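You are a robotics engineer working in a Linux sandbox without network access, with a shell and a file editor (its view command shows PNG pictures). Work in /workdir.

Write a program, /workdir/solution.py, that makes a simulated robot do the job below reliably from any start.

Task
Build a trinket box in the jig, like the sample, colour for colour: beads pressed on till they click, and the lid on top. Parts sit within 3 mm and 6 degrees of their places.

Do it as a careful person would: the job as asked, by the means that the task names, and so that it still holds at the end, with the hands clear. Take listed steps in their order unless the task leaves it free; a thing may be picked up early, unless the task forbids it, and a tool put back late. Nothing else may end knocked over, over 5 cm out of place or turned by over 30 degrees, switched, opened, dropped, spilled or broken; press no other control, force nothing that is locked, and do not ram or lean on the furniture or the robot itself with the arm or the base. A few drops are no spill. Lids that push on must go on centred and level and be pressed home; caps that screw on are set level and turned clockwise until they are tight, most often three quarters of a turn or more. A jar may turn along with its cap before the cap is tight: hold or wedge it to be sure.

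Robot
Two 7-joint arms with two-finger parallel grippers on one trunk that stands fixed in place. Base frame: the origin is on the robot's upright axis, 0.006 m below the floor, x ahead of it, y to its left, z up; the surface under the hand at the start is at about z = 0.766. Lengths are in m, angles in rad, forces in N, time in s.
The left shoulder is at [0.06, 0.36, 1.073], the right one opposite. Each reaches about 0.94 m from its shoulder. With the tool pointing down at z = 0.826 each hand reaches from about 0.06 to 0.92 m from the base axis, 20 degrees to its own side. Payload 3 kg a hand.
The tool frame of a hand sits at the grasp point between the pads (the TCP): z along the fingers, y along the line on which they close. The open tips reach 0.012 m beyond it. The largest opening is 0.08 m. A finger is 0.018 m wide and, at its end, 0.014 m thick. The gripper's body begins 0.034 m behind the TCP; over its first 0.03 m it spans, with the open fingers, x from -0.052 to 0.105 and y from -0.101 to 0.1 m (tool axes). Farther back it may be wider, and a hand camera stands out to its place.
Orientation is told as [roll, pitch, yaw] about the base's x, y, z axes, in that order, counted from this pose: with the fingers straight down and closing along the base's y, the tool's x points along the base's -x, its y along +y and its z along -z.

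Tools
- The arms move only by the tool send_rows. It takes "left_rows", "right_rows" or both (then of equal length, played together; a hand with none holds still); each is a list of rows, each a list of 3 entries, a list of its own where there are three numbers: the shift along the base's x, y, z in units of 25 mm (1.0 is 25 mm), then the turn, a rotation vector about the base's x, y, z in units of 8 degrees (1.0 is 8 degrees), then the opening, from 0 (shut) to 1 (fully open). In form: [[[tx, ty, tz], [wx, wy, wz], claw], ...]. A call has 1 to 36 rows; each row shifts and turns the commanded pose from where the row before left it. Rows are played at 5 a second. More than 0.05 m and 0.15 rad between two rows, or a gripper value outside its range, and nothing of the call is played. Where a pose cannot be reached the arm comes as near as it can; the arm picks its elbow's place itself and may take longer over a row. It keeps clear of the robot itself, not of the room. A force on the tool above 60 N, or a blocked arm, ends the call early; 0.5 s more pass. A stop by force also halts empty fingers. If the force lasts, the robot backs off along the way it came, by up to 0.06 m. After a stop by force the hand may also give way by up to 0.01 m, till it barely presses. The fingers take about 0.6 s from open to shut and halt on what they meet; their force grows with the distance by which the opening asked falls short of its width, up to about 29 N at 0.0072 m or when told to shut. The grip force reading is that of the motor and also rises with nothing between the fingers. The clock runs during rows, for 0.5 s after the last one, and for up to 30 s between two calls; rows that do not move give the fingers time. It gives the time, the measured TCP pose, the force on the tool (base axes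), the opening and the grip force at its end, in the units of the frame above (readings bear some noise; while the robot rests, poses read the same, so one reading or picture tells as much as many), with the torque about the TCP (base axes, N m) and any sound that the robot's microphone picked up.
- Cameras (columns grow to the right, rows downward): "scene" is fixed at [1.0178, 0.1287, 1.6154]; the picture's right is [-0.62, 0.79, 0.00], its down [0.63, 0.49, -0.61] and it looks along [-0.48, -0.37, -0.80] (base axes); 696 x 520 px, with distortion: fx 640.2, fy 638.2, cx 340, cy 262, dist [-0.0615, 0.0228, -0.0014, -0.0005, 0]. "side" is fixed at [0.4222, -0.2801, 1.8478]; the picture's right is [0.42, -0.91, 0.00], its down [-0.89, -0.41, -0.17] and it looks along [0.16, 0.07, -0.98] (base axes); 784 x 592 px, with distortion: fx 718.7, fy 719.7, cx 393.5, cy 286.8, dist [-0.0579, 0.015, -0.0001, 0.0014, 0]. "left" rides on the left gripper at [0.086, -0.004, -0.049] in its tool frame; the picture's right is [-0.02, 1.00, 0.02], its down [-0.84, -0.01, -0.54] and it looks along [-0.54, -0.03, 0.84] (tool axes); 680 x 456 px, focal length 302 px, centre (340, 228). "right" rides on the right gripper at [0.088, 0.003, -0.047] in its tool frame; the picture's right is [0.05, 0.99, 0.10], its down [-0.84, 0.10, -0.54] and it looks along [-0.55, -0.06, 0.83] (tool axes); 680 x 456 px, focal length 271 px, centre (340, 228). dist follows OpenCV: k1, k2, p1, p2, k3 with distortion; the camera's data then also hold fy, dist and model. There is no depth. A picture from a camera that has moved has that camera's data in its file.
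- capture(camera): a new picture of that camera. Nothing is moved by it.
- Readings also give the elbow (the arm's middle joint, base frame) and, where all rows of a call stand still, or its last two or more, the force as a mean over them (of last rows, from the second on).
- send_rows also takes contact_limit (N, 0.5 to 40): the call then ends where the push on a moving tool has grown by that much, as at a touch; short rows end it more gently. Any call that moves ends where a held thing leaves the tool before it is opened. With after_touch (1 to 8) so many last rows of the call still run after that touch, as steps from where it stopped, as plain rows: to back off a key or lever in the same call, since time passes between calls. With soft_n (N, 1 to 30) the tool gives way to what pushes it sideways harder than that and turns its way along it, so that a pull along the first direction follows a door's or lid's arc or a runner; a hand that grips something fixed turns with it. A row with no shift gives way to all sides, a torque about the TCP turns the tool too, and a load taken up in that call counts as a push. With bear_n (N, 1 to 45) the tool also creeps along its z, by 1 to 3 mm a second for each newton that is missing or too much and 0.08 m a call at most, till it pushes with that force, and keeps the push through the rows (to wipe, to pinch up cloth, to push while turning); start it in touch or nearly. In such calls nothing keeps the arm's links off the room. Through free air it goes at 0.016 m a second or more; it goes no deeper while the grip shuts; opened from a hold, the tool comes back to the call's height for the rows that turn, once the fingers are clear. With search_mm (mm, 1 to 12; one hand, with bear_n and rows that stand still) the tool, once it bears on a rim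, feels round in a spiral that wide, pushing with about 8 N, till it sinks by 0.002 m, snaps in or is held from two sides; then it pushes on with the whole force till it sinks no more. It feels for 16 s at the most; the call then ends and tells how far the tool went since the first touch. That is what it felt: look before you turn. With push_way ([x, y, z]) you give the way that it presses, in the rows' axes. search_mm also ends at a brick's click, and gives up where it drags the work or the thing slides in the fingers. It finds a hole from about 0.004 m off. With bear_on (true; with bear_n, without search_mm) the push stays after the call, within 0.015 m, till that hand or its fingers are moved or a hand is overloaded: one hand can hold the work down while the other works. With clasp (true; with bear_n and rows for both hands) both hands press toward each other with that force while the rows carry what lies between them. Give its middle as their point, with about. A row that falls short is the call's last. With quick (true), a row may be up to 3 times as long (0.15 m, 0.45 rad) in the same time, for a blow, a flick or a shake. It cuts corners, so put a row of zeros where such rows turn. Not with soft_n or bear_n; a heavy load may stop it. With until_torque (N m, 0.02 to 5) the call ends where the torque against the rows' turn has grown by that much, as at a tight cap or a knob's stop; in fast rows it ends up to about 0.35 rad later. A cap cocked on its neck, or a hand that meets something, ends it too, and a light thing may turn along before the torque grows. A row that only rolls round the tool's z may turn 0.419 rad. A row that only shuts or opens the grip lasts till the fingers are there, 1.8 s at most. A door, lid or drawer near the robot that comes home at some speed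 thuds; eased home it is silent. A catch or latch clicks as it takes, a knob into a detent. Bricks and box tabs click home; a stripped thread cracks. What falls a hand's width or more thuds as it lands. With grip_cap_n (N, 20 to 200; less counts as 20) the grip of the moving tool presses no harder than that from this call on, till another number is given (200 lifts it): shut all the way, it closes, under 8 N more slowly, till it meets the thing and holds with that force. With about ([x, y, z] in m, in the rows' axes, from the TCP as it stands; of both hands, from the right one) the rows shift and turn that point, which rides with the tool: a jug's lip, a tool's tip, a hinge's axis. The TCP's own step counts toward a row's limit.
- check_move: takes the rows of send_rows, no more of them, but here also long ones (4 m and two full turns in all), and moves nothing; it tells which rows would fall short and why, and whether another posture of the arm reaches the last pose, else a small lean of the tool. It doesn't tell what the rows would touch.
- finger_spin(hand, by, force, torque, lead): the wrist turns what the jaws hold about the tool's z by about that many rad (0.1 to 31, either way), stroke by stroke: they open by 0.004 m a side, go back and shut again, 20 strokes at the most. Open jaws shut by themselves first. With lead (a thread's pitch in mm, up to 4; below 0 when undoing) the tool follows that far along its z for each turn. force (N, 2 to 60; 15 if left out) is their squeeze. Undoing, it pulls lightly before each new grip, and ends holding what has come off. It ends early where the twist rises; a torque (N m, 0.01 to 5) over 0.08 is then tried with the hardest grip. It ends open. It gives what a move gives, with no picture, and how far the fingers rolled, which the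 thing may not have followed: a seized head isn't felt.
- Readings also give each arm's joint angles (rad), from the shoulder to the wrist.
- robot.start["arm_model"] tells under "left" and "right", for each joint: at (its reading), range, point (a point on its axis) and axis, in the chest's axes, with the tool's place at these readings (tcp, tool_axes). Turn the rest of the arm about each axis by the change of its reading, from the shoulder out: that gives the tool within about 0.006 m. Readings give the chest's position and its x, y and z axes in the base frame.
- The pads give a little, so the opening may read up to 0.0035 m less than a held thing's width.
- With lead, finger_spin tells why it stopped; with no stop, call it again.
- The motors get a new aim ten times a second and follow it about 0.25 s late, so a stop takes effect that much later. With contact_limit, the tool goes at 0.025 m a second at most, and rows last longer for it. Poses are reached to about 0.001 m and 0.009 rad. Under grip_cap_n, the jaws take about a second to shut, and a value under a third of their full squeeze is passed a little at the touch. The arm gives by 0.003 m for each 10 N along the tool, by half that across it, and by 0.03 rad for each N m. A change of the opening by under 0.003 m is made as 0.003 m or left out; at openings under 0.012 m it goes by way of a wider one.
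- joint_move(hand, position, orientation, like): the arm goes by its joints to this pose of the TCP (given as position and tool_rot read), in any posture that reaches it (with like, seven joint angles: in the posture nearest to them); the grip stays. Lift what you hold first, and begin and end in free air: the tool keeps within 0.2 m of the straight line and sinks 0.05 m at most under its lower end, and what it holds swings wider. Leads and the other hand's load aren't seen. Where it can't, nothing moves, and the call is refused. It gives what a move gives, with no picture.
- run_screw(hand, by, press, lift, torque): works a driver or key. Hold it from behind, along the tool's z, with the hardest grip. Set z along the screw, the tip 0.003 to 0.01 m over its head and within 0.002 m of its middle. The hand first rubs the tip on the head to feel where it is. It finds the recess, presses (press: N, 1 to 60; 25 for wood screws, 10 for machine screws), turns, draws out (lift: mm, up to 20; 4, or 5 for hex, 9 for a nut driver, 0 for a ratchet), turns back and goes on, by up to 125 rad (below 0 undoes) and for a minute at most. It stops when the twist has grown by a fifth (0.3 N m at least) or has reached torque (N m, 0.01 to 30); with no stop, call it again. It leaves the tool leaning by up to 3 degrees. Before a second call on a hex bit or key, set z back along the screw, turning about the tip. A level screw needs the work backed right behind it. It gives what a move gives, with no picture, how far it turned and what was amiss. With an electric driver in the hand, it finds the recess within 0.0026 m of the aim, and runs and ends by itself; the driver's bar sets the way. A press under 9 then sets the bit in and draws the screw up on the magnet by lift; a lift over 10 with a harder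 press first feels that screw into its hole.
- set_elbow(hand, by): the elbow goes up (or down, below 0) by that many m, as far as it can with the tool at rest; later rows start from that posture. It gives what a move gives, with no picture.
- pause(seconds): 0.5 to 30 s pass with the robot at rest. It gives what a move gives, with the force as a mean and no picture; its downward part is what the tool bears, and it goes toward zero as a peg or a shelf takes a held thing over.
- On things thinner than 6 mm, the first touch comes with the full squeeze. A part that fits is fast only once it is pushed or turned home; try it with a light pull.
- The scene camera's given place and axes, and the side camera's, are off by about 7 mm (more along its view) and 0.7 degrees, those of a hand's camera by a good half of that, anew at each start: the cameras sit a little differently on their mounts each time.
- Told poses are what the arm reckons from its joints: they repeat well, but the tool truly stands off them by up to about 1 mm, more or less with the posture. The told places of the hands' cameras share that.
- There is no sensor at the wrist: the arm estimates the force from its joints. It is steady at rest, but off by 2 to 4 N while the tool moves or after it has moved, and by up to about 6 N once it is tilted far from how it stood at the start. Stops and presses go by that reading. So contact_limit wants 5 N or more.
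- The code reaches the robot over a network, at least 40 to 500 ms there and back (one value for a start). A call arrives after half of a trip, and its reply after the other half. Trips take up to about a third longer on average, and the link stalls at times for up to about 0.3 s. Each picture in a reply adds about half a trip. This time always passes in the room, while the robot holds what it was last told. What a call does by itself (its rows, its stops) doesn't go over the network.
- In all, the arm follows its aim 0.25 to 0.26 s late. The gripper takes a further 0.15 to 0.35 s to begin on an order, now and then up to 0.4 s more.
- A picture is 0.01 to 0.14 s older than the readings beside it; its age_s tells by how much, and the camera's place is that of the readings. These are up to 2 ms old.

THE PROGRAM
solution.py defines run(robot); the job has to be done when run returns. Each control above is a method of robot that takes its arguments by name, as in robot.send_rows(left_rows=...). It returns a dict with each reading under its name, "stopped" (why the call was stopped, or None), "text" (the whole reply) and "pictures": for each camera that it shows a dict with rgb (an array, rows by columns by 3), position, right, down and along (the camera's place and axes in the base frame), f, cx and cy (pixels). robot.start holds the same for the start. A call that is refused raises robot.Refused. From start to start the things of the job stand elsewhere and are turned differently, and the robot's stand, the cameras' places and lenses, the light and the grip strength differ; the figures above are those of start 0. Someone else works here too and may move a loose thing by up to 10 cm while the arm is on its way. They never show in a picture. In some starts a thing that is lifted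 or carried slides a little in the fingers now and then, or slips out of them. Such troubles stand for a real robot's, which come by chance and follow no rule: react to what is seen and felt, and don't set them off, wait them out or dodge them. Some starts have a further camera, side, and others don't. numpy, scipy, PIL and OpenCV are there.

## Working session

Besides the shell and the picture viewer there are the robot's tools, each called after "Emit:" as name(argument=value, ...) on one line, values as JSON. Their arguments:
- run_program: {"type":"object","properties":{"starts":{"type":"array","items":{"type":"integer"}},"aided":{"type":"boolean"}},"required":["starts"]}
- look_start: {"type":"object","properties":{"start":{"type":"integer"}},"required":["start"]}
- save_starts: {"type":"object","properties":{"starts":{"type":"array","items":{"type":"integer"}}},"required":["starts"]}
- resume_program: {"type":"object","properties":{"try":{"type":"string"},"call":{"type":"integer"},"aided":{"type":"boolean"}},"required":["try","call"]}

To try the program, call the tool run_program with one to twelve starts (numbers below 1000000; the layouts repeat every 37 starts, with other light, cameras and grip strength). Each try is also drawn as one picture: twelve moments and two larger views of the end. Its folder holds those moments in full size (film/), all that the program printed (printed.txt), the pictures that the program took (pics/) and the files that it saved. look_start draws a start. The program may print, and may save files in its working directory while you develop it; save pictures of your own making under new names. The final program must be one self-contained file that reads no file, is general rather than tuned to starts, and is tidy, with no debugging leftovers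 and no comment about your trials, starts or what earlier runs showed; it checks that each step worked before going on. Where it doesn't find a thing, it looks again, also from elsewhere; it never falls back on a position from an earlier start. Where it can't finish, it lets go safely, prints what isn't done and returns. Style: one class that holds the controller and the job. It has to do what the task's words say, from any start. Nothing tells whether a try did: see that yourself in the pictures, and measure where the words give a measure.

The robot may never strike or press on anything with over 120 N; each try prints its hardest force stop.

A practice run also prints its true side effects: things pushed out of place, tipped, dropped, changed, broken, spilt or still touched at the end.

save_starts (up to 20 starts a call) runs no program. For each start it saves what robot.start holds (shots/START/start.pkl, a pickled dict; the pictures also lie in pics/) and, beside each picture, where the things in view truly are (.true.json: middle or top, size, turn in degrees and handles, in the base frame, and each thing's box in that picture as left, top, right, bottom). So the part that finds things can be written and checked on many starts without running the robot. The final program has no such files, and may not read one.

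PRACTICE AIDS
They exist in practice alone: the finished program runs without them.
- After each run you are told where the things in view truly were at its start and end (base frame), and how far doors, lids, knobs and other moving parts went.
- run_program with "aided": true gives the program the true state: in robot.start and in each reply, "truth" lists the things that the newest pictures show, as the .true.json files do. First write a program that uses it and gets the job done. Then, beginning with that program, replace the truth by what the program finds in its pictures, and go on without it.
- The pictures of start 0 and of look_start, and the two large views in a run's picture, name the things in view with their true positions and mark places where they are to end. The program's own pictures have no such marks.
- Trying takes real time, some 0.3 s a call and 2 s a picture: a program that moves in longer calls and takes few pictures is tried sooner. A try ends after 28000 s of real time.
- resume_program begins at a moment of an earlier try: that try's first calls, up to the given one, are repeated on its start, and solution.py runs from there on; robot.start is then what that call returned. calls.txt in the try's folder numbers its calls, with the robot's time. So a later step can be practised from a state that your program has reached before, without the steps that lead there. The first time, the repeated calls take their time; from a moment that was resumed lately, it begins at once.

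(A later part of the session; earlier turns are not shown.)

View /workdir/tmp/v.png

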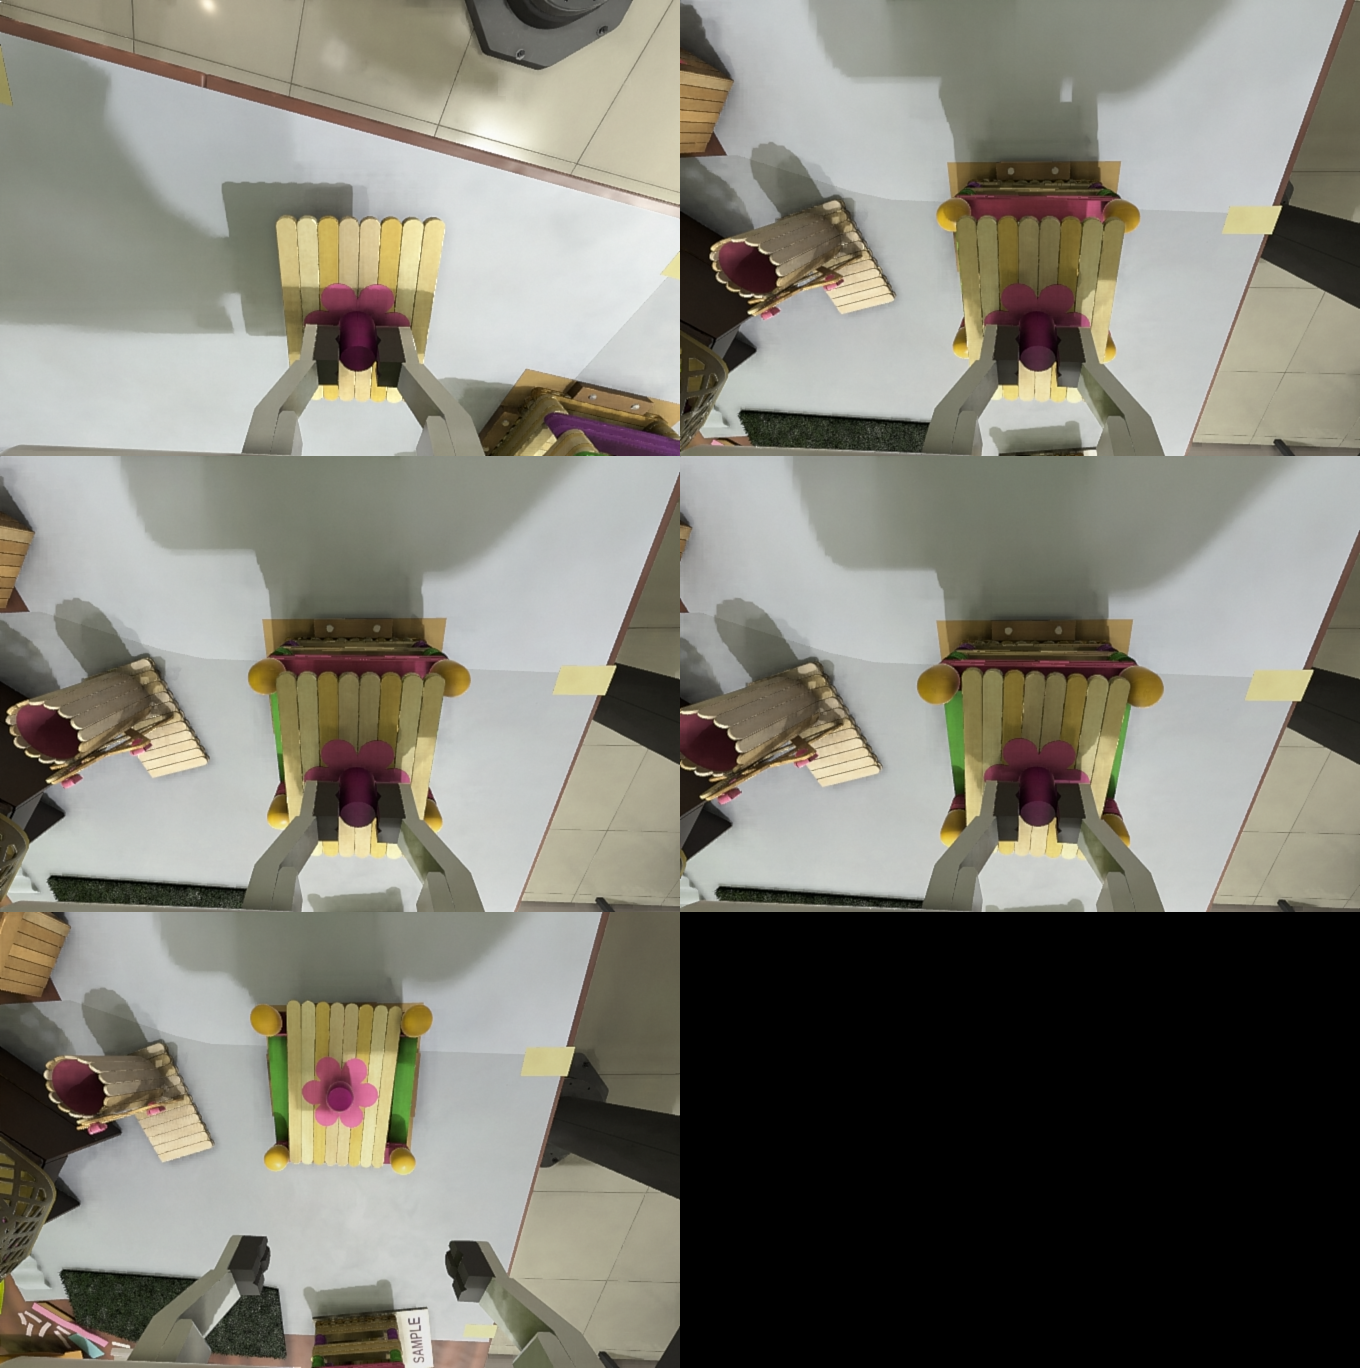

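```bash
cd /workdir && cat src/j_work.py
```

```text
    # ------------------------------------------------------------ handling parts

    def reach_for(self, plan):
        """Bring the fingers down to a part, making sure on the way that it is still there."""
        hand, part, tool = plan.hand, plan.part, plan.take.tool
        self.claw[hand] = plan.take.opening / FULL_GAP
        self.travel(hand, raised(tool, 0.09))
        touched = self.lower(hand, raised(tool, 0.03)) > 3 * MM
        if self.is_gone(self.look(hand), part):
            raise Mishap(f'the {part.kind} is not where it was')
        if touched or self.lower(hand, tool) > (7 if part.astray else 3) * MM or apart(self.tool(hand), tool) > 4 * MM:
            self.blocked.append(tool)
            raise Mishap(f'something was in the way to the {part.kind}')

    def take(self, plan):
        """Take a part and lift it."""
        hand, part = plan.hand, plan.part
        self.reach_for(plan)
        self.set_gap(hand, 0)
        dbg('gap', self.gap(hand), 'tool err', (self.tool(hand) - plan.take.tool)[:3, 3] * 1000)
        if not -5 * MM < self.gap(hand) - GRIP_WIDTH[part.kind] * self.scale < (1 if plan.action == 'fit' else 5) * MM:
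            self.set_gap(hand, plan.take.opening)
            raise Mishap(f'the fingers missed the {part.kind}')
        self.held = Record(hand=hand, kind=part.kind, colour=part.colour, upright=part.upright or bool(plan.grip.laid),
                           pose=inv(self.tool(hand)) @ plan.take.tool @ inv((plan.grip.laid or plan.grip).tool))
        self.forget(part)
        self.draw_out()
        self.rise(hand, self.safe_height(self.aim[hand]))
        self.check_grip(self.look(hand), unsure=True)

    def draw_out(self):
        """Draw the held part out from under what overhangs the back of the table, so that it can be lifted."""
        held = self.held
        low = within_reach(held.hand, raised(self.aim[held.hand], 0.022), 0)
        under = self.outline(held.kind, inv(self.jig) @ low @ held.pose)[:, 0].max() - BACK
        out = shifted(low, -(under + 0.015) * self.jig[:3, 0])
        if under > 0 and self.effort(held.hand, out, self.gap(held.hand), self.obstacles(out)) < np.inf:
            self.move(held.hand, low, 0.012, rest=0)
            self.move(held.hand, out, 0.012)

    def drag(self, plan):
        self.reach_for(plan)
        for tool in plan.path:
            self.move(plan.hand, tool, 5 * MM, rest=1)
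            dbg('stroke', ((self.tool(plan.hand) - tool)[:3, 3] * 1000).round(1), self.state[plan.hand + '_ft_force'])
        plan.part.pose, plan.part.astray = shifted(plan.part.pose, plan.shift), False
        self.rise(plan.hand)

    def hand_over(self):
        """Pass an edgewise bar to the other hand, which takes it a quarter turn further round: with its holes up."""
        held, grip = self.held, TURNING_GRIPS['bar'][0]
        giver, taker = held.hand, OTHER[held.hand]

        def tools(yaw):
            axis = pose((self.jig[0, 3] - 0.11, 0, self.table + 0.17), yaw)
            roll = SIDE[taker] * np.cos(yaw) * 45 * DEG
            return (axis @ pose(roll=roll) @ pose((0, 0, -BAR_WIDTH / 2 * self.scale)) @ inv(held.pose),
                    axis @ pose(roll=-roll) @ pose((0, 0, -BAR_HEIGHT / 2 * self.scale), np.pi) @ grip.tool)

        giving, taking = min(tools(0), tools(np.pi), key=lambda pair: strain(giver, pair[0]) + strain(taker, pair[1]))
        self.carry(giving)
        try:
            self.claw[taker] = 0.4
            self.move(taker, taking @ pose((0, 0, -0.1)), 0.036)
            self.move(taker, taking, 0.012)
            self.set_gap(taker, 0)
            dbg('handover', self.gap(taker), self.state[taker + '_ft_force'], (self.tool(taker) - taking)[:3, 3] * 1000)
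            if -3 * MM < self.gap(taker) - BAR_WIDTH * self.scale < MM:
                held.hand, held.pose, held.upright = taker, inv(grip.tool), True
        finally:
            empty = self.working = OTHER[held.hand]
            self.set_gap(empty, 0.032)
            self.move(empty, self.aim[empty] @ pose((0, 0, -0.08)))
            self.change_to(held.hand)

    def safe_height(self, tool):
        """The least height over the table at which the tool and the held part, over this place, clear everything."""
        held, points = self.held, self.obstacles(tool)
        sag = tool[2, 3] - min(corners(box)[:, 2].min() for box in self.solids(held.kind, tool @ held.pose))
        points, height = points[points[:, 2] > self.table + CARRY_HEIGHT], sag + CARRY_HEIGHT + 0.08
        while height > sag + CARRY_HEIGHT + MM:
            lower = within_reach(held.hand, raised(tool, self.table + height - 0.008 - tool[2, 3]))
            if min(hand_room(held.hand, lower, 0.016, points),
                   self.room_around(held.kind, lower @ held.pose, points)) < 0.011:
                break
            height -= 0.008
        return height

    def carry(self, to, via=()):
        """Carry the held part to a pose, no higher than the things on the way demand, so that it cannot fall far."""
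        hand, start = self.held.hand, self.aim[self.held.hand]
        stops = [raised(tool, start[2, 3] - tool[2, 3]) for tool in (start, *via, to)]
        path = [tool for a, b in zip(stops, stops[1:]) for tool in glide(hand, a, b, 0.022)]
        heights = maximum_filter1d([self.safe_height(tool) for tool in path], 3)
        heights = np.minimum(np.maximum.accumulate(heights), np.maximum.accumulate(heights[::-1])[::-1])
        rows = np.arange(len(path))
        heights = (heights - 0.02 * abs(rows - rows[:, None])).max(1)
        path = [within_reach(hand, raised(tool, self.table + height - tool[2, 3]))
                for tool, height in zip(path, heights)]
        self.go(hand, glide(hand, start, path[0], 0.02) + path[1:] + glide(hand, path[-1], to, 0.016), 2)

    def let_go(self, opening):
        hand, self.held = self.held.hand, None
        self.set_gap(hand, opening)
        self.rise(hand)

    def grip_in(self, view, guess, play):
        """The held part's pose in the tool's frame by its edges, and the share of them that was found."""
        held, to_camera = self.held, inv(self.mount[self.held.hand])
        drawing = DRAWINGS['held lid' if held.kind == 'lid' else shape_of(held)]
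        x, share = fit([(view, drawing, lambda x: to_camera @ self.sized(guess @ pose(x[:3], *x[3:])))],
                       PLAY[held.kind] * play, search=10 * play, spacing=0.7 if held.kind == 'bead' else 1.5)
        return guess @ pose(x[:3], *x[3:]), share

    def check_grip(self, view, unsure=False):
        """Measure how the held part sits between the fingers; what it hides is then left out of the picture."""
        held = self.held
        if self.gap(held.hand) < 5 * MM:
            raise Mishap(f'the {held.kind} slipped out')
        at, share = self.grip_in(view, held.pose, 1)
        if unsure or share < 0.7:
            guesses = [(held.pose, 3)]
            if shape_of(held) == 'bar':
                guesses.append((inv(view.tool) @ self.by_holes(view, view.tool @ at, 20, 1)[0], 1))
                guesses += [(pose((0, 0, out * MM), pitch=pitch * DEG) @ held.pose, 2)
                            for out, pitch in product((0, -5, 5), (0, -8, 8, -16, 16)) if share < 0.55]
            other, better = max((self.grip_in(view, *guess) for guess in guesses), key=lambda result: result[1])
            if better > share + 0.04:
                at, share = other, better
        change = inv(held.pose) @ at
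        dbg('in hand', round(share, 2), (change[:3, 3] * 1000).round(2), (Rotation.from_matrix(change[:3, :3]).as_rotvec() / DEG).round(2))
        if share > 0.6:
            held.pose = at
        view.in_front += [(middle, half + 2 * MM)
                          for middle, half in self.solids(held.kind, inv(self.mount[held.hand]) @ held.pose)]
        return share > 0.6

    def check_floor(self, view):
        """Measure where the floor lies in the jig."""
        fitted = [(bar_drawing(drilled=False) if step.kind == 'bar' else DRAWINGS[step.kind], step.seat)
                  for step in self.built]
        drawing = assembled([(DRAWINGS['floor'], pose())] + fitted)
        guess = raised(self.floor, self.table - self.floor[2, 3])
        x, share = fit([(view, drawing, lambda x: inv(view.frame) @ self.sized(guess @ pose(x[:3], x[3])))],
                       [1.2 * MM, 1.2 * MM, 0.4 * MM, 0.7 * DEG], search=8)
        dbg('floor', round(share, 2), (x[:3] * 1000).round(2), round(x[3] / DEG, 2))
        if share > 0.4:
            self.floor = guess @ pose(x[:3], x[3])

    def check_both(self):
        """Measure the held part and the floor in one picture. True if the part looks as it should."""
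        view = self.look(self.held.hand)
        measured = self.check_grip(view)
        self.check_floor(view)
        return measured

    def put_down(self, put):
        """Lay the held part on the table."""
        held = self.held
        above = put.part @ inv(held.pose)
        self.carry(raised(above, self.table + self.safe_height(above) - above[2, 3]))
        self.check_grip(self.look(held.hand))
        self.lower(held.hand, put.part @ inv(held.pose))
        self.loose.append(loose_part(held.kind, held.colour, put.part, held.upright))
        self.let_go(put.opening)

    # ------------------------------------------------------------ fitting parts

    def tool_over(self, step, way, height, aside=(0, 0)):
        """The tool's pose that has the held part at a height over its seat."""
        return self.seat_of(step) @ pose((*np.multiply(aside, MM), height)) @ way.tilt @ inv(self.held.pose)

    def height_over(self, step):
        """How far the held part, at its higher end, is over its seat."""
        reach = 0 if step.kind == 'bead' else HOLE * self.scale
        ends = apply(self.tool(self.held.hand) @ self.held.pose, [(-reach, 0, 0), (reach, 0, 0)])
        return ends[:, 2].max() - self.seat_of(step)[2, 3]

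    def refitted(self, step, plan):
        """The planned way to the seat, or a new one if the part sits otherwise in the fingers."""
        tool = inv(self.held.pose)
        if norm((tool - plan.grip.tool)[:3, 3]) < 3 * MM and norm(turn_between(tool, plan.grip.tool)) < 3 * DEG:
            return plan.way
        way = self.fitting(step, plan.hand, self.present_grip(), self.around_seat(step))
        dbg('refit', way.cost, plan.way.cost)
        if way.cost > plan.way.cost + DETOUR:
            raise Mishap(f'the {step.kind} sits badly in the fingers')
        return way

    def round_the_box(self, hand, to):
        """Poses that lead a bead to its corner round the front: no hand could fetch it from in or behind the box."""
        start, end = (np.angle(complex(*(self.floor - tool)[:2, 3])) for tool in (self.aim[hand], to))
        straight, count = glide(hand, self.aim[hand], to, 0.01), int(abs(end - start) / (50 * DEG))
        poses = []
        for share in np.arange(1, count + 1) / (count + 0.7):
            tool = straight[int(share * len(straight))].copy()
            tool[:3, 3] = apply(pose(self.floor[:3, 3], start + share * (end - start)), (-0.11, 0, 0))
            poses.append(tool)
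        return poses

    def try_on(self, step, plan, aside):
        """Line the held part up over its seat and lower it as far as the hand goes along. True if it went on."""
        hand, entry = plan.hand, self.entry_height(step)
        for _ in range(3):
            way = self.refitted(step, plan)
            self.move(hand, self.tool_over(step, way, entry + HOVER), 8 * MM, rest=3)
            self.check_both()
            dbg('hover off', ((self.tool(hand) - self.tool_over(step, way, entry + HOVER))[:3, 3] * 1000).round(2))
            if apart(self.tool(hand), self.tool_over(step, way, 0)) < 1.2 * MM:
                break
        depth = TIP_DEPTH if way.rolled else 2 * TIP_DEPTH
        self.move(hand, self.tool_over(step, way, entry + HOVER / 2, aside), rest=1)
        self.lower(hand, self.tool_over(step, way, entry - depth, aside), 2 * MM)
        self.check_grip(self.look(hand))
        dbg('entered', round((self.height_over(step) - entry + depth) * 1000, 1), self.state[hand + '_ft_force'], bool(self.state['stopped']))
        if self.height_over(step) > entry - depth / 2 + MM / 2:
            return False
        if not way.rolled:
            self.lower(hand, raised(self.aim[hand], (way.slide or -2 * MM) - self.height_over(step)))
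            dbg('lowered', round(self.height_over(step) * 1000, 1), way.slide, self.state[hand + '_ft_force'], bool(self.state['stopped']))
        return step.kind != 'lid' or self.height_over(step) < 2.5 * MM

    def install(self, step, plan):
        """Bring the held part to its seat, let it go, and make sure that it sits there."""
        hand, entry = plan.hand, self.entry_height(step)
        self.clicked = False
        above = within_reach(hand, self.tool_over(step, self.refitted(step, plan), entry + 0.016), 0)
        self.carry(above, self.round_the_box(hand, above) if step.kind == 'bead' else ())
        if not self.check_both() and step.kind == 'bar':
            raise Mishap('the bar sits badly in the fingers')
        for aside in FEELERS:
            if self.try_on(step, plan, aside):
                break
            self.move(hand, raised(self.aim[hand], max(0, entry - self.height_over(step)) + 0.012), 8 * MM)
            self.check_both()
        else:
            self.blocked.append(self.tool(hand))
            raise Mishap(f'the {step.kind} would not go on')
        self.let_go(GRIP_WIDTH[step.kind] * self.scale + RELEASE)
        if not self.is_seated(hand, step):
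            raise Mishap(f'the {step.kind} is not in its place')

    def is_stuck(self, part, step):
        """Whether a part is a step's bar, and hangs on both of its dowels."""
        holes = apply(inv(self.seat_of(step)) @ self.sized(part.pose), [(-HOLE, 0, 0), (HOLE, 0, 0)])
        off = abs(holes[:, :2]) - (HOLE * self.scale, 0)
        return part.kind == 'bar' and part.astray and alike(part, step) and abs(off).max() < 5 * MM

    def push_home(self, bar, step):
        """Free a bar that has stuck aslant on its dowels: push on its higher half with the shut fingertips."""
        seat = self.seat_of(step)
        down = np.array([0, 0, -np.clip(bar.pose[2, 3] - seat[2, 3], MM, 6 * MM)])
        points = self.obstacles(seat, bar)
        plan = self.stroke(bar, points, self.touches(bar, points, np.copysign((16, 8, 26, 0), bar.pose[2, 0])), down)
        if plan is NO_WAY:
            raise DeadEnd('no hand can push the bar home')
        self.reach_for(plan)
        dbg('plan push', plan.hand, plan.cost, (self.tool(plan.hand) - plan.take.tool)[:3, 3] * 1000, self.state[plan.hand + '_ft_force'])
        self.lower(plan.hand, plan.path[-1], force=2 * TOUCH)
        dbg('pushed', (self.tool(plan.hand) - plan.path[-1])[:3, 3] * 1000, self.state[plan.hand + '_ft_force'], self.state['stopped'])
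        self.forget(bar)
        self.rise(plan.hand)
        if not self.is_seated(plan.hand, step):
            raise Mishap('the bar is still stuck')

    def is_seated(self, hand, step):
        """Look, from another side too if need be, whether a part lies in its place. One lucky view is not enough."""
        ahead, shares = bearing(hand, self.floor[:3, 3]), []
        for yaw in (yaw_of(self.aim[hand]), ahead + 60 * DEG, ahead - 60 * DEG):
            middle = (self.floor[:3, 3] + self.seat_of(step)[:3, 3]) / 2 + (0, 0, 0.02)
            view = self.look_at(hand, middle, tool_pose(middle, yaw, 12 * DEG), 0.155)
            self.check_floor(view)
            view.in_front += [(inv(view.frame) @ frame, half) for frame, half in self.standing()]
            seat = self.seat_of(step)
            at, share = self.measure(view, step.kind, raised(seat, 1.5 * MM) if step.kind == 'bead' else seat, search=6)
            dbg('seated', round(share, 2), ((inv(seat) @ at)[:3, 3] * 1000).round(1), round(yaw_of(inv(seat) @ at) / DEG, 1))
            shares.append(share)
            outlined = min(share, np.mean(shares) + 0.05) > (0.55 if step.kind == 'bead' else 0.66)
            if outlined and apart(at, seat) < 2.6 * MM and self.has_colour(view, step, seat):
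                return True
        return False

    def has_colour(self, view, part, at):
        """Whether a picture shows a part's main colour at this pose."""
        ((colour, points, _), *_), height, *_ = SOUGHT[part.kind, tone_of(part.colour)]
        return read_at(view, view.colours[colour], apply(self.sized(at), at_height(points, height))).mean() > 0.6

    def press(self, step):
        """Press on a bead with the shut fingertips, harder and harder, until it clicks. True if it did."""
        middle, points = apply(self.sized(self.seat_of(step)), (0, 0, 10)), self.around_seat(step)

        def cost(hand, tool):
            turn = norm(turn_between(self.aim[hand], tool)) if hand == self.working else 10
            return self.effort(hand, tool, 0, points) + 10 * (np.pi - tilt_of(tool)) + 0.3 * turn

        hand, tool = min(((hand, tool_pose(middle, yaw * DEG, lean * DEG) @ pose((0, 0, -0.012 - 8 * self.scale)))
                          for hand, yaw, lean in product(SIDE, range(0, 360, 15), range(-20, 31, 5))),
                         key=lambda way: cost(*way))
        self.claw[hand] = 0.0
        self.travel(hand, raised(tool, 0.02))
        self.move(hand, raised(tool, 6 * MM), 8 * MM)
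        unloaded = self.state[hand + '_ft_force'][2]
        for _ in range(18):
            off = (self.tool(hand) - tool)[:3, 3]
            dbg('press', (off * 1000).round(1), self.state[hand + '_ft_force'], self.clicked, hand, round(180 - tilt_of(tool) / DEG))
            if self.clicked or self.state[hand + '_ft_force'][2] - unloaded > PRESS or off[2] < -4 * MM:
                break
            self.follow(hand, [shifted(self.aim[hand], (-off[0], -off[1], -3 * MM))], 1)
        self.move(hand, raised(tool, 0.012), 8 * MM, rest=0)
        self.rise(hand)
        if off[2] < -4 * MM:
            raise Mishap('the bead is not on its dowel')
        return self.clicked
```

```bash
cd /workdir && cat src/a_head.py && grep -n -i -B1 -A22 "def lid_drawing" src/c_shapes.py; grep -n -A14 "def solids\|def entry_height\|def seat_of" src/*.py | cut -d- -f3- | head -90; cat tmp/resume.py
```

```text
"""Build the trinket box in the jig: bars on the dowels in the sample's order, beads, lid.

Things are found by colour and measured by fitting their edges in the hand cameras' pictures.
The hand cameras are first calibrated on the jig, which also gives the table's height and the
size of the kit. Lengths are in metres, except in the kit's drawings, which are in millimetres.
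"""
from collections import Counter
from itertools import permutations, product
from types import SimpleNamespace as Record

import cv2
import numpy as np
from numpy.linalg import inv, norm
from scipy.ndimage import gaussian_filter1d, maximum_filter1d
from scipy.optimize import least_squares
from scipy.spatial import cKDTree
from scipy.spatial.transform import Rotation

MM = 0.001
DEG = np.pi / 180

# The robot.
SIDE = {'right': -1, 'left': 1}
OTHER = {'right': 'left', 'left': 'right'}
UPPER_ARM, FOREARM = 0.3266, 0.3928
ARM_LENGTH = 0.7185         # shoulder to wrist, nearly stretched
WRIST_OFFSET = 0.088        # wrist to the tool's axis
TOOL_LENGTH = 0.207         # wrist to TCP along that axis
EASY_REACH = 0.89           # shoulder to a thing that can be taken from several sides
TWIST_RANGE = (-3.55, 1.98)  # of the last joint, less a margin
REST_POSTURE = [0, -0.6, 0, 2.75, 0, 1.0, 0]
FULL_GAP = 0.08
ROW_SHIFT, ROW_TURN, MAX_ROWS = 0.025, 8 * DEG, 36

# The room.
ROUGH_TABLE = 0.766
WORK_AREA = ((0.36, 1.0), (-0.8, 0.56))
TRAVEL_HEIGHT = 0.135       # of the TCP over the table: clears the dowels and the sample
CARRY_HEIGHT = 0.033        # of a carried part's underside: clears the loose parts
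CLUTTER_HEIGHT = 0.085      # taken for whatever stands behind the jig
BACK = 0.172                # from the jig's middle to the table's back part, where things overhang
PAPER = ((-0.175, 0.06), (-0.36, 0.25))     # where parts may be laid down, from the jig's middle

# The way of working.
SIGHT = 1.35                # how far to the side a camera sees things well, in camera heights
TOUCH = 7                   # newtons that end a guarded move
PRESS = 50                  # newtons on a bead at the most
HOVER = 0.004               # of a part over the dowels' tips, where it is lined up
TIP_DEPTH = 0.004           # how far a tilted bar goes onto the dowels
FEELERS = ((0, 0), (0, 0), (1.3, 0), (-1.3, 0), (0, 1.3), (0, -1.3))   # millimetres aside at which a part is tried on
HOOK_HEIGHT = 0.006         # of fingertips that push a bar along the table
RELEASE = 0.005             # how much wider than a part the fingers open to let it go
MOST_TRIES = 16             # takings, strokes and looks for one part
DETOUR = 6                  # the cost of laying a part down and taking it anew

# The kit, in millimetres at its nominal size.
COLOURS = ('purple', 'plain', 'green', 'pink')
WALL_STEPS = 2 * len(COLOURS)
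BAR_LENGTH, BAR_WIDTH, BAR_HEIGHT = 114, 14.3, 12
HOLE = 48                   # holes from a bar's middle, dowels from the floor's centre lines
FLOOR_TOP, SILL_TOP, WALL_TOP, DOWEL_TOP = 6, 18, 66, 76.3
BOARD = 72                  # half the side of the jig's board
BEAD_RADIUS, BEAD_HEIGHT = 8.7, 17
LID_WIDTH, LID_CLEAT, LID_TOP, KNOB_RADIUS, KNOB_TOP = 74, 5.2, 9.1, 8.6, 30
CARD = 5                    # thickness of what the sample stands on
41-
42:def lid_drawing(held=False):
43-    """The lid; in the hand, the lower edges of its sticks show too."""
44-    half, end = LID_WIDTH / 2, 54 if held else 56
45-    edges = [turned([(8.3, LID_TOP), (8.8, 26), (7.3, KNOB_TOP)])]
46-    for z in (LID_TOP, 5.5) if held else (LID_TOP,):
47-        tip = np.roll(ring(4.7, z, 52.3)[:24], 5, axis=0)[:10]
48-        edges += [('line', np.array([[-52, y, z], [52, y, z]])) for y in (-half, half)]
49-        edges += [('line', tip * (side, 1, 1) + (0, (stick - 3.5) * 9.14, 0)) for stick in range(8) for side in (-1, 1)]
50-    return Record(edges=edges, solids=[block((-end, end), (-half, half), (0, LID_TOP)),
51-                                       block((-6, 6), (-6, 6), (0, KNOB_TOP - 1))])
52-
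53-
54-def floor_drawing():
55-    """The stick floor with its two sills, which run along x, and its four dowels."""
56-    seams = [('line', np.array([[x, -40, FLOOR_TOP], [x, 40, FLOOR_TOP]])) for x in (np.arange(10) - 4.5) * 10.22]
57-    sticks = Record(edges=seams, solids=[block((-56, 56), (-56, 56), (0, FLOOR_TOP))])
58-    dowel = Record(edges=[turned([(2.3, SILL_TOP), (2.3, 72), (0.85, DOWEL_TOP)])],
59-                   solids=[block((-1.5, 1.5), (-1.5, 1.5), (0, 72)), block((-0.5, 0.5), (-0.5, 0.5), (72, 76))])
60-    return assembled([(sticks, pose())]
61-                     + [(bar_drawing(drilled=False), pose((0, y, FLOOR_TOP))) for y in (-HOLE, HOLE)]
62-                     + [(dowel, pose((x, y, 0))) for x, y in product((-HOLE, HOLE), repeat=2)])
63-
64-
src/f_ctrl.py:172:    def seat_of(self, step):
        return self.floor @ self.in_metres(step.seat)

src/f_ctrl.py:175:    def entry_height(self, step):
        """How far over its seat a part first meets the dowels, or the lid the beads."""
        return ((WALL_TOP + BEAD_HEIGHT if step.kind == 'lid' else DOWEL_TOP) - step.seat[2, 3]) * self.scale

    def developed(self, camera, picture):
        """A picture with its camera's calibrated pose, what the hand hides of it, and its colours."""
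        view = view_of(picture)
        if camera in SIDE:
            view.tool = view.frame @ inv(self.told_mount[camera])
            view.frame = view.tool @ self.mount[camera]
            blocks = finger_blocks(self.gap(camera)) + HAND_BLOCKS[:1]
            view.in_front = [(inv(self.mount[camera]) @ middle, half + MM) for middle, half in blocks]
            view.clear = blanked(view, [(view.tool @ middle, half) for middle, half in blocks], 2 * MM)
        if self.jig is None:
            grid = level_grid(WORK_AREA, self.table, 4 * MM)

src/h_find.py:4:    def solids(self, kind, frame):
        return [(frame @ self.in_metres(middle), half * self.scale) for middle, half in DRAWINGS[kind].solids]

    def outline(self, kind, frame):
        return np.vstack([corners(box) for box in self.solids(kind, frame)])

    def standing(self, steps=None):
        """The solids of the jig, of what is built in it, and of the sample."""
        boxes = self.solids('jig', self.jig) + self.solids('floor', self.floor)
        for step in self.built if steps is None else steps:
            boxes += self.solids(step.kind, self.seat_of(step))
        return boxes + ([] if self.sample is None else self.solids('sample', self.sample))

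    def measure(self, view, kind, guess, search=8):
        """A thing's pose on a level by its edges, and the share of them that was found."""
# resume.py body.py run:start:snapcall ... : dev solution that takes the builder's state from a snapshot and runs body(b)
from ds import *
import base64,zlib,subprocess
D=[]
for a in sys.argv[2:]:
    run,s,i=map(int,a.split(':')); L=LOG(run,s); d=dict(L[i][2]['snap']); d.pop('state')
    d['told_mount']=BoxBuilder(Record(start=rp.full(L[0][2]))).told_mount; d['tag']=a; d['clutter']=d['clutter'].astype(np.float32); D.append(d)
open('/workdir/tmp/_res.py','w').write(f'''
import base64,zlib
def _plain_run(robot):
    st=robot.pause(seconds=0.5)
    b=BoxBuilder(Record(start=dict(st,pictures={{h:robot.capture(camera=h)['pictures'][h] for h in SIDE}}))); b.robot=robot
    D=_pickle.loads(zlib.decompress(base64.b64decode({base64.b64encode(zlib.compress(pickle.dumps(D)))!r})))
    d=min(D,key=lambda d:sum(norm(d['aim'][h]-b.tool(h)) for h in SIDE)); d['loose']=[loose_part(p['kind'],p['colour'],p['pose'],p['upright'],p.get('astray',False)) for p in d['loose']]
    vars(b).update(d); body(b)
'''+open(sys.argv[1]).read())
subprocess.run(['/workdir/build.sh','src/dev.py','tmp/_res.py'])
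```

```bash
cd /workdir && cat src/f_ctrl.py src/m_job.py
```

```text
# ---------------------------------------------------------------- the controller and the job

def loose_part(kind, colour, at, upright=True, astray=False):
    """A part that is still to be fitted. One that is astray does not lie flat on the table."""
    return Record(kind=kind, colour=colour, pose=at, upright=upright, astray=astray)


def shape_of(part):
    return part.kind if part.upright else {'bar': 'edgewise bar', 'bead': 'lying bead'}[part.kind]


def alike(a, b):
    return (a.kind, a.colour) == (b.kind, b.colour)


def name_of(part):
    return f'{part.colour} {part.kind}' if part.colour else part.kind


class Mishap(Exception):
    """Something went otherwise than planned."""


class DeadEnd(Mishap):
    """No way is seen to go on."""


MISHAPS = (Mishap, ValueError, cv2.error)   # a picture that cannot be worked out counts as one too


class BoxBuilder:
    def __init__(self, robot):
        self.robot = robot
        self.state = robot.start
        self.claw = {hand: 1.0 for hand in SIDE}
        self.aim = {hand: self.tool(hand) for hand in SIDE}
        self.working = 'right'
        self.held = None
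        self.clicked = False
        self.had_mishap = False
        self.told_mount = {hand: inv(self.tool(hand)) @ view_of(robot.start['pictures'][hand]).frame for hand in SIDE}
        self.mount = dict(self.told_mount)
        self.table = ROUGH_TABLE
        self.scale = 0.97 * MM      # metres to a millimetre of the drawings
        self.jig = None
        self.jig_for = {}           # the jig's pose as each arm reckons it
        self.floor = None
        self.sample = None
        self.loose = []
        self.steps = []
        self.built = []
        self.clutter = np.zeros((0, 3))
        self.blocked = []           # poses at which the tool met something unforeseen

    # ------------------------------------------------------------ moving

    def tool(self, hand):
        roll, pitch, yaw = self.state[hand + '_tool_rot']
        return pose(self.state[hand + '_position'], yaw, pitch, roll) @ pose(pitch=np.pi)

    def gap(self, hand):
        return self.state[hand + '_finger_gap']

    def command(self, control, **arguments):
        """Call one of the robot's controls and take its readings; a refusal counts as a stop."""
        try:
            self.state = control(**arguments)
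        except self.robot.Refused as refusal:
            self.state = dict(self.state, stopped=str(refusal))
        self.clicked |= any(sound in str(self.state.get('heard')) for sound in ('snap', 'click'))

    def follow(self, hand, poses, rest=0, **options):
        """Send the tool through poses, one a row, and let it rest for some rows. True if nothing stopped it."""
        poses = [self.aim[hand]] + poses
        poses += poses[-1:] * rest
        rows = [[((b[:3, 3] - a[:3, 3]) / ROW_SHIFT).tolist(), (turn_between(a, b) / ROW_TURN).tolist(),
                 self.claw[hand]]
                for a, b in zip(poses, poses[1:])]
        for first in range(0, len(rows), MAX_ROWS):
            self.command(self.robot.send_rows, **{hand + '_rows': rows[first:first + MAX_ROWS]}, **options)
            if self.state['stopped']:
                self.aim[hand] = self.tool(hand)
                return False
        self.aim[hand] = poses[-1]
        return True

    def mend_aim(self, hand):
        """A free tool at rest stands where it was told to, but for the arm's finest step: learn that place from it."""
        aim, tool = self.aim[hand], self.tool(hand)
        shift, turn = tool[:3, 3] - aim[:3, 3], turn_between(aim, tool)
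        share = 0.3 if norm(shift) < 1.2 * MM and norm(turn) < 0.6 * DEG else 1.0
        if share == 1: dbg('aim off', (shift * 1000).round(1), (turn / DEG).round(1))
        self.aim[hand] = shifted(aim, share * shift)
        self.aim[hand][:3, :3] = Rotation.from_rotvec(share * turn).as_matrix() @ aim[:3, :3]

    def go(self, hand, path, rest):
        """Follow a path through free air."""
        if not self.follow(hand, path, rest):
            raise Mishap(f'the {hand} arm was stopped: {self.state["stopped"]}')
        if rest > 1:
            self.mend_aim(hand)

    def move(self, hand, to, stride=0.02, rest=2):
        self.go(hand, glide(hand, self.aim[hand], to, stride), rest)

    def lower(self, hand, to, stride=5 * MM, force=TOUCH):
        """Go down to a pose, slowly and only until a touch; gives the height that was left."""
        way = self.aim[hand][:3, 3] - to[:3, 3]
        free = self.follow(hand, glide(hand, self.aim[hand], to, stride), 1, contact_limit=force)
        left = self.tool(hand)[2, 3] - to[2, 3]
        if not free:
            self.aim[hand] = shifted(to, way * np.clip(left / max(way[2], MM), 0, 1))
        return left

    def overhead(self, hand, tool):
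        return within_reach(hand, raised(tool, max(0, self.table + TRAVEL_HEIGHT - tool[2, 3])))

    def rise(self, hand, height=TRAVEL_HEIGHT):
        """Go straight up to a height over the table, unless the tool is there already."""
        by = self.table + height - self.aim[hand][2, 3]
        if by > 5 * MM:
            path = glide(hand, self.aim[hand], raised(self.aim[hand], by), 0.016)
            self.go(hand, [within_reach(hand, tool, 0) for tool in path], 2)

    def change_to(self, hand):
        """Park the other hand, and place the jig by this arm's reckoning."""
        if self.working not in (None, hand):
            self.park(self.working)
        self.working = hand
        if hand in self.jig_for:
            self.floor = self.jig_for[hand] @ inv(self.jig) @ self.floor
            self.jig, self.table = self.jig_for[hand], self.jig_for[hand][2, 3]

    def travel(self, hand, to):
        """Go up, across above everything, and down to a pose."""
        self.change_to(hand)
        self.rise(hand)
        above = self.overhead(hand, to)
        path = [within_reach(hand, tool) for tool in glide(hand, self.aim[hand], above, 0.036)]
        self.go(hand, path + (glide(hand, above, to, 0.02) if norm(above - to) > 0 else []), 2)

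    def winding(self, hand):
        """How far the upper arm is rolled out of its usual posture."""
        return abs(self.state[hand + '_joint angles'][2])

    def park(self, hand):
        """Bring an arm back to its side of the robot and to its usual posture."""
        place = tool_pose((0.38, 0.42 * SIDE[hand], self.table + 0.27), 0)
        self.travel(hand, place)
        if self.winding(hand) > 0.4:
            self.command(self.robot.joint_move, hand=hand, position=place[:3, 3].tolist(), orientation=[0, 0, 0],
                         like=REST_POSTURE)
            dbg('unwound', self.state['stopped'], self.state[hand + '_joint angles'])
            self.aim[hand] = self.tool(hand)
        self.working = None

    def set_gap(self, hand, gap):
        self.claw[hand] = gap / FULL_GAP
        self.follow(hand, [], 3)

    # ------------------------------------------------------------ looking

    def sized(self, frame):
        """What takes a drawing's millimetres to a thing at this pose."""
        return frame @ np.diag([self.scale] * 3 + [1])

    def in_metres(self, frame):
        return shifted(frame, frame[:3, 3] * (self.scale - 1))

    def seat_of(self, step):
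        return self.floor @ self.in_metres(step.seat)

    def entry_height(self, step):
        """How far over its seat a part first meets the dowels, or the lid the beads."""
        return ((WALL_TOP + BEAD_HEIGHT if step.kind == 'lid' else DOWEL_TOP) - step.seat[2, 3]) * self.scale

    def developed(self, camera, picture):
        """A picture with its camera's calibrated pose, what the hand hides of it, and its colours."""
        view = view_of(picture)
        if camera in SIDE:
            view.tool = view.frame @ inv(self.told_mount[camera])
            view.frame = view.tool @ self.mount[camera]
            blocks = finger_blocks(self.gap(camera)) + HAND_BLOCKS[:1]
            view.in_front = [(inv(self.mount[camera]) @ middle, half + MM) for middle, half in blocks]
            view.clear = blanked(view, [(view.tool @ middle, half) for middle, half in blocks], 2 * MM)
        if self.jig is None:
            grid = level_grid(WORK_AREA, self.table, 4 * MM)
        else:
            grid = apply(self.jig, level_grid(PAPER, 0, 3 * MM))
        sort_colours(view, paper_colour(view, grid))
        return view

    def look(self, camera):
        return self.developed(camera, self.robot.capture(camera=camera)['pictures'][camera])

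    def look_at(self, hand, point, tool, height=TRAVEL_HEIGHT):
        """With the tool turned as given, take a picture that has a point well clear of the open fingers."""
        self.claw[hand] = 1.0
        if self.winding(hand) > 1.2:
            self.park(hand)
        tool = raised(tool, self.table + height - tool[2, 3])
        camera = tool @ self.mount[hand]
        ray = camera[:3, :3] @ (0, -0.2, 1)
        hit = camera[:3, 3] + ray * (point[2] - camera[2, 3]) / ray[2]
        self.travel(hand, within_reach(hand, shifted(tool, point - hit)))
        return self.look(hand)

    # ------------------------------------------------------------ the jig and the cameras

    def jig_candidates(self, views):
        """Places that look like the jig in these pictures, the likeliest first."""
        votes = 0
        for view in views:
            grid, score, _ = match(view, JIG_PATTERN, WORK_AREA, self.table, self.scale,
                                   np.arange(-45, 45, 10) * DEG, step=5 * MM)
            votes = votes + cv2.dilate(np.maximum(score, 0), np.ones((7, 7))) ** 3
        votes = cv2.GaussianBlur(votes, (0, 0), 2)
        return [at for _, at in peaks((grid, votes, votes * 0), 0.03, (0.1, 0.1), 3)]

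    def jig_in(self, view, near):
        """The floor's pose by one picture, and the share of its edges that bear it out."""
        guesses = []
        for z in self.table + np.arange(-0.032, 0.025, 0.006):
            guesses += peaks(match(view, JIG_PATTERN, around(near, 0.15), z, self.scale, np.arange(-45, 45, 3) * DEG),
                             0.3, (0.1, 0.1), 1)
        results = [(None, 0.0)]
        drawing = assembled([(DRAWINGS['floor'], pose()), (DRAWINGS['jig'], pose())])
        for (_, guess), turn in product(sorted(guesses, key=lambda found: -found[0])[:3], (0, np.pi / 2)):
            def at(x):
                return guess @ pose(x[:3], turn + x[3])
            x, share = fit([(view, drawing, lambda x: inv(view.frame) @ self.sized(at(x)))],
                           [2 * MM, 2 * MM, 4 * MM, 1.5 * DEG], spacing=3)
            results.append((at(x), share))
        return max(results, key=lambda result: result[1])

    # ------------------------------------------------------------ the job

    def missing(self):
        """The kinds and colours of the parts that are neither fitted nor known to lie somewhere."""
        needed, known = (Counter((part.kind, part.colour) for part in parts)
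                         for parts in (self.steps, self.built + self.loose))
        return list(needed - known)

    def search_around(self, hand, point):
        """Look at a place from one side after another until no part is missing; failing that, seek strays there.

        A bead on the walls can look like one on the table behind them, so it is in doubt until it is seen twice.
        """
        views, sure, seen = [], list(self.loose), []
        for view in self.looks_round(hand, np.r_[point[:2], self.table], 0, 0.2):
            views.append(view)
            found = self.notice(view)
            sure += [part for part in found if part.kind != 'bead' or self.is_among(part, seen)]
            seen += found
            in_doubt = [part for part in self.loose if not self.is_among(part, sure)]
            if not (in_doubt or self.missing()):
                return
        for bead in in_doubt:
            self.forget(bead)
        for kind, colour in self.missing():
            self.loose += filter(None, [self.stray_in(views, kind, colour, pose(point))])
        if ('bead', None) in self.missing():
            self.loose += in_doubt

    def search(self):
        """Search one place after another until no part is missing."""
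        for ahead, aside in ((-0.03, 0), (-0.05, -0.17), (-0.05, -0.35), (-0.05, 0.15), (-0.08, 0.3)):
            if self.missing():
                self.search_around('left' if aside > 0 else 'right', apply(self.jig, (ahead, aside, 0)))

    def find_hole(self, hand, bead, view):
        """Tell how a bead lies: by one picture if it looks round in that and nothing was upset, else from all sides."""
        views = [view]
        if self.had_mishap or self.measure(view, 'bead', bead.pose)[1] < 0.85:
            views += self.looks_round(hand, bead.pose[:3, 3], -25, TRAVEL_HEIGHT)
        roundness = min(sorted(self.measure(view, 'bead', bead.pose)[1] for view in views)[-2:])
        plainness, way = max((self.hole_in(view, bead.pose) for view in views), key=lambda result: result[0])
        dbg('hole', plainness, roundness, way)
        bead.pose = pose(bead.pose[:3, 3], np.arctan2(-way[1], -way[0]))
        bead.upright = plainness < 0.2 and roundness > 0.82

    def seen_closely(self, plan):
        """The part of a plan, as a close look shows it."""
        part, point = plan.part, plan.part.pose[:3, 3]
        for turn in (0, 180, 90):
            view = self.look_at(plan.hand, point, tool_pose(point, yaw_of(plan.take.tool) + turn * DEG, 18 * DEG))
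            for found in self.notice(view):
                if found.kind == part.kind and apart(found.pose, part.pose) < 0.013:
                    if found.kind == 'bead':
                        self.find_hole(plan.hand, found, view)
                    return found
            if not any(other is part for other in self.loose):
                break
        self.forget(part)
        self.search_around(plan.hand, point)
        return None

    def next_plan(self, step):
        """The plan for the next thing that a step needs, checked by a close look; None if that shows a change."""
        fittings = self.fittings(step)
        parts = [part for part in self.loose if alike(part, step)]
        strays = [part for part in self.loose if part.astray]
        neighbours = [other for other in self.loose if not alike(other, step)
                      and any(apart(other.pose, part.pose) < 0.08 for part in parts)]
        plans = self.plan_for(strays, []) or self.plan_for(parts, fittings) or self.plan_for(neighbours, [])
        if not plans:
            raise DeadEnd(f'no {name_of(step)} can be ' + ('taken' if parts else 'found'))
        plan = min(plans, key=lambda plan: plan.cost + 10 * apart(plan.part.pose, self.seat_of(step)))
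        if plan.part.astray:
            return plan
        part = self.seen_closely(plan)
        return part and next(iter(self.plan_for([part], fittings if alike(part, step) else [])), None)

    def work_on(self, step):
        """Do the next thing that a step needs. True when its part is in place."""
        if not any(alike(part, step) for part in self.loose):
            self.search()
        for part in self.loose:
            if self.is_stuck(part, step):
                self.push_home(part, step)
                return True
        plan = self.next_plan(step)
        if plan is None:
            return False
        dbg('plan', len(self.built), name_of(plan.part), plan.action, plan.hand, plan.action != 'drag' and plan.grip.name, round(plan.cost, 1), plan.part.pose[:2, 3], plan.part.upright, plan.part.astray, plan.action == 'fit' and plan.way.rolled)
        if plan.action == 'drag':
            self.drag(plan)
            return False
        self.take(plan)
        if plan.action == 'fit':
            self.install(step, plan)
            return True
        if plan.action == 'turn' and not self.held.upright:
            self.hand_over()
        self.put_down(plan.put if plan.action == 'lay' else self.spare_place())
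        return False

    def free_hand(self):
        """Lay down what a hand still holds, and raise it. True if it held something."""
        hand = self.held.hand if self.held else self.working
        self.change_to(hand)
        self.follow(hand, [], 2)
        holding = self.held is not None and self.gap(hand) > 5 * MM
        if holding:
            self.rise(hand, self.safe_height(self.aim[hand]))
            self.put_down(self.spare_place())
        self.held = None
        self.rise(hand)
        return holding

    def recover(self, step):
        """After a mishap: get the hand free and look how things lie. True if the step's part is in its place."""
        hand, place = self.working, self.tool(self.working)
        laid_down = self.free_hand()
        self.loose = [part for part in self.loose if not part.astray]
        if not laid_down and apart(place, self.seat_of(step)) < 0.07 and self.is_seated(hand, step):
            return True
        self.search_around(hand, place[:3, 3])
        self.search()
        return False

    def do_step(self, step):
        """Get a step's part into its place, and a bead pressed on, whatever mishaps there are on the way."""
        upset, dead_ends = False, 0
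        for _ in range(MOST_TRIES):
            try:
                in_place = upset and self.recover(step)
                upset = False
                if in_place or self.work_on(step):
                    if step.kind == 'bead' and not (self.clicked or self.press(step) or self.press(step)):
                        print('Not done: a bead was pressed hard but did not click.')
                    return True
            except MISHAPS as mishap:
                print(f'With the {name_of(step)}: {str(mishap)[:90]}.')
                dbg('MISHAP', mishap)
                upset = self.had_mishap = True
                dead_ends += isinstance(mishap, DeadEnd)
                if dead_ends > 1:
                    break
        return False

    def prepare(self):
        """Calibrate both hands, find the parts, and list the steps by the sample."""
        self.find_jig('left')
        views = self.survey('left')
        order = self.read_sample(views)
        self.find_jig('right')
        views += self.survey('right')
        self.clutter = self.clutter_in(views)
        order = order or self.read_sample(views + self.survey('right', [0.45]) + self.survey('left', [0.24, 0.45]))
        if not order:
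            raise Mishap('the sample could not be read')
        self.steps = [Record(kind='bar', colour=colour, seat=bar_seat(layer, side))
                      for layer, colour in enumerate(order) for side in (-1, 1)]
        self.steps += [Record(kind='bead', colour=None, seat=seat) for seat in BEAD_SEATS]
        self.steps += [Record(kind='lid', colour=None, seat=LID_SEAT)]
        for view in views:
            self.notice(view)
        self.search()
        dbg(order, [(p.kind, p.colour) for p in self.loose])
        for part in self.loose:
            part.astray |= self.gets_walled_in(part)

    def assemble(self):
        """Do the steps in their order; nothing can be built on a wall that lacks a bar."""
        for step in self.steps:
            if self.do_step(step):
                self.built.append(step)
            elif step.kind == 'bar':
                break
        lacking = Counter(map(name_of, self.steps)) - Counter(map(name_of, self.built))
        if lacking:
            print('Not done: the box lacks ' + ', '.join(lacking.elements()) + '.')
        else:
            print('All parts are in their places.')

    def build(self):
        try:
            self.prepare()
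            self.assemble()
        except MISHAPS as mishap:
            print(f'Not done: nothing is built, as {mishap}.')
        for hand in sorted(SIDE, key=lambda hand: hand != self.working):
            try:
                if self.held:
                    self.free_hand()
                self.park(hand)
            except MISHAPS as mishap:
                print(f'Not done: the {hand} hand is not clear, as {mishap}.')


def run(robot):
    BoxBuilder(robot).build()
```

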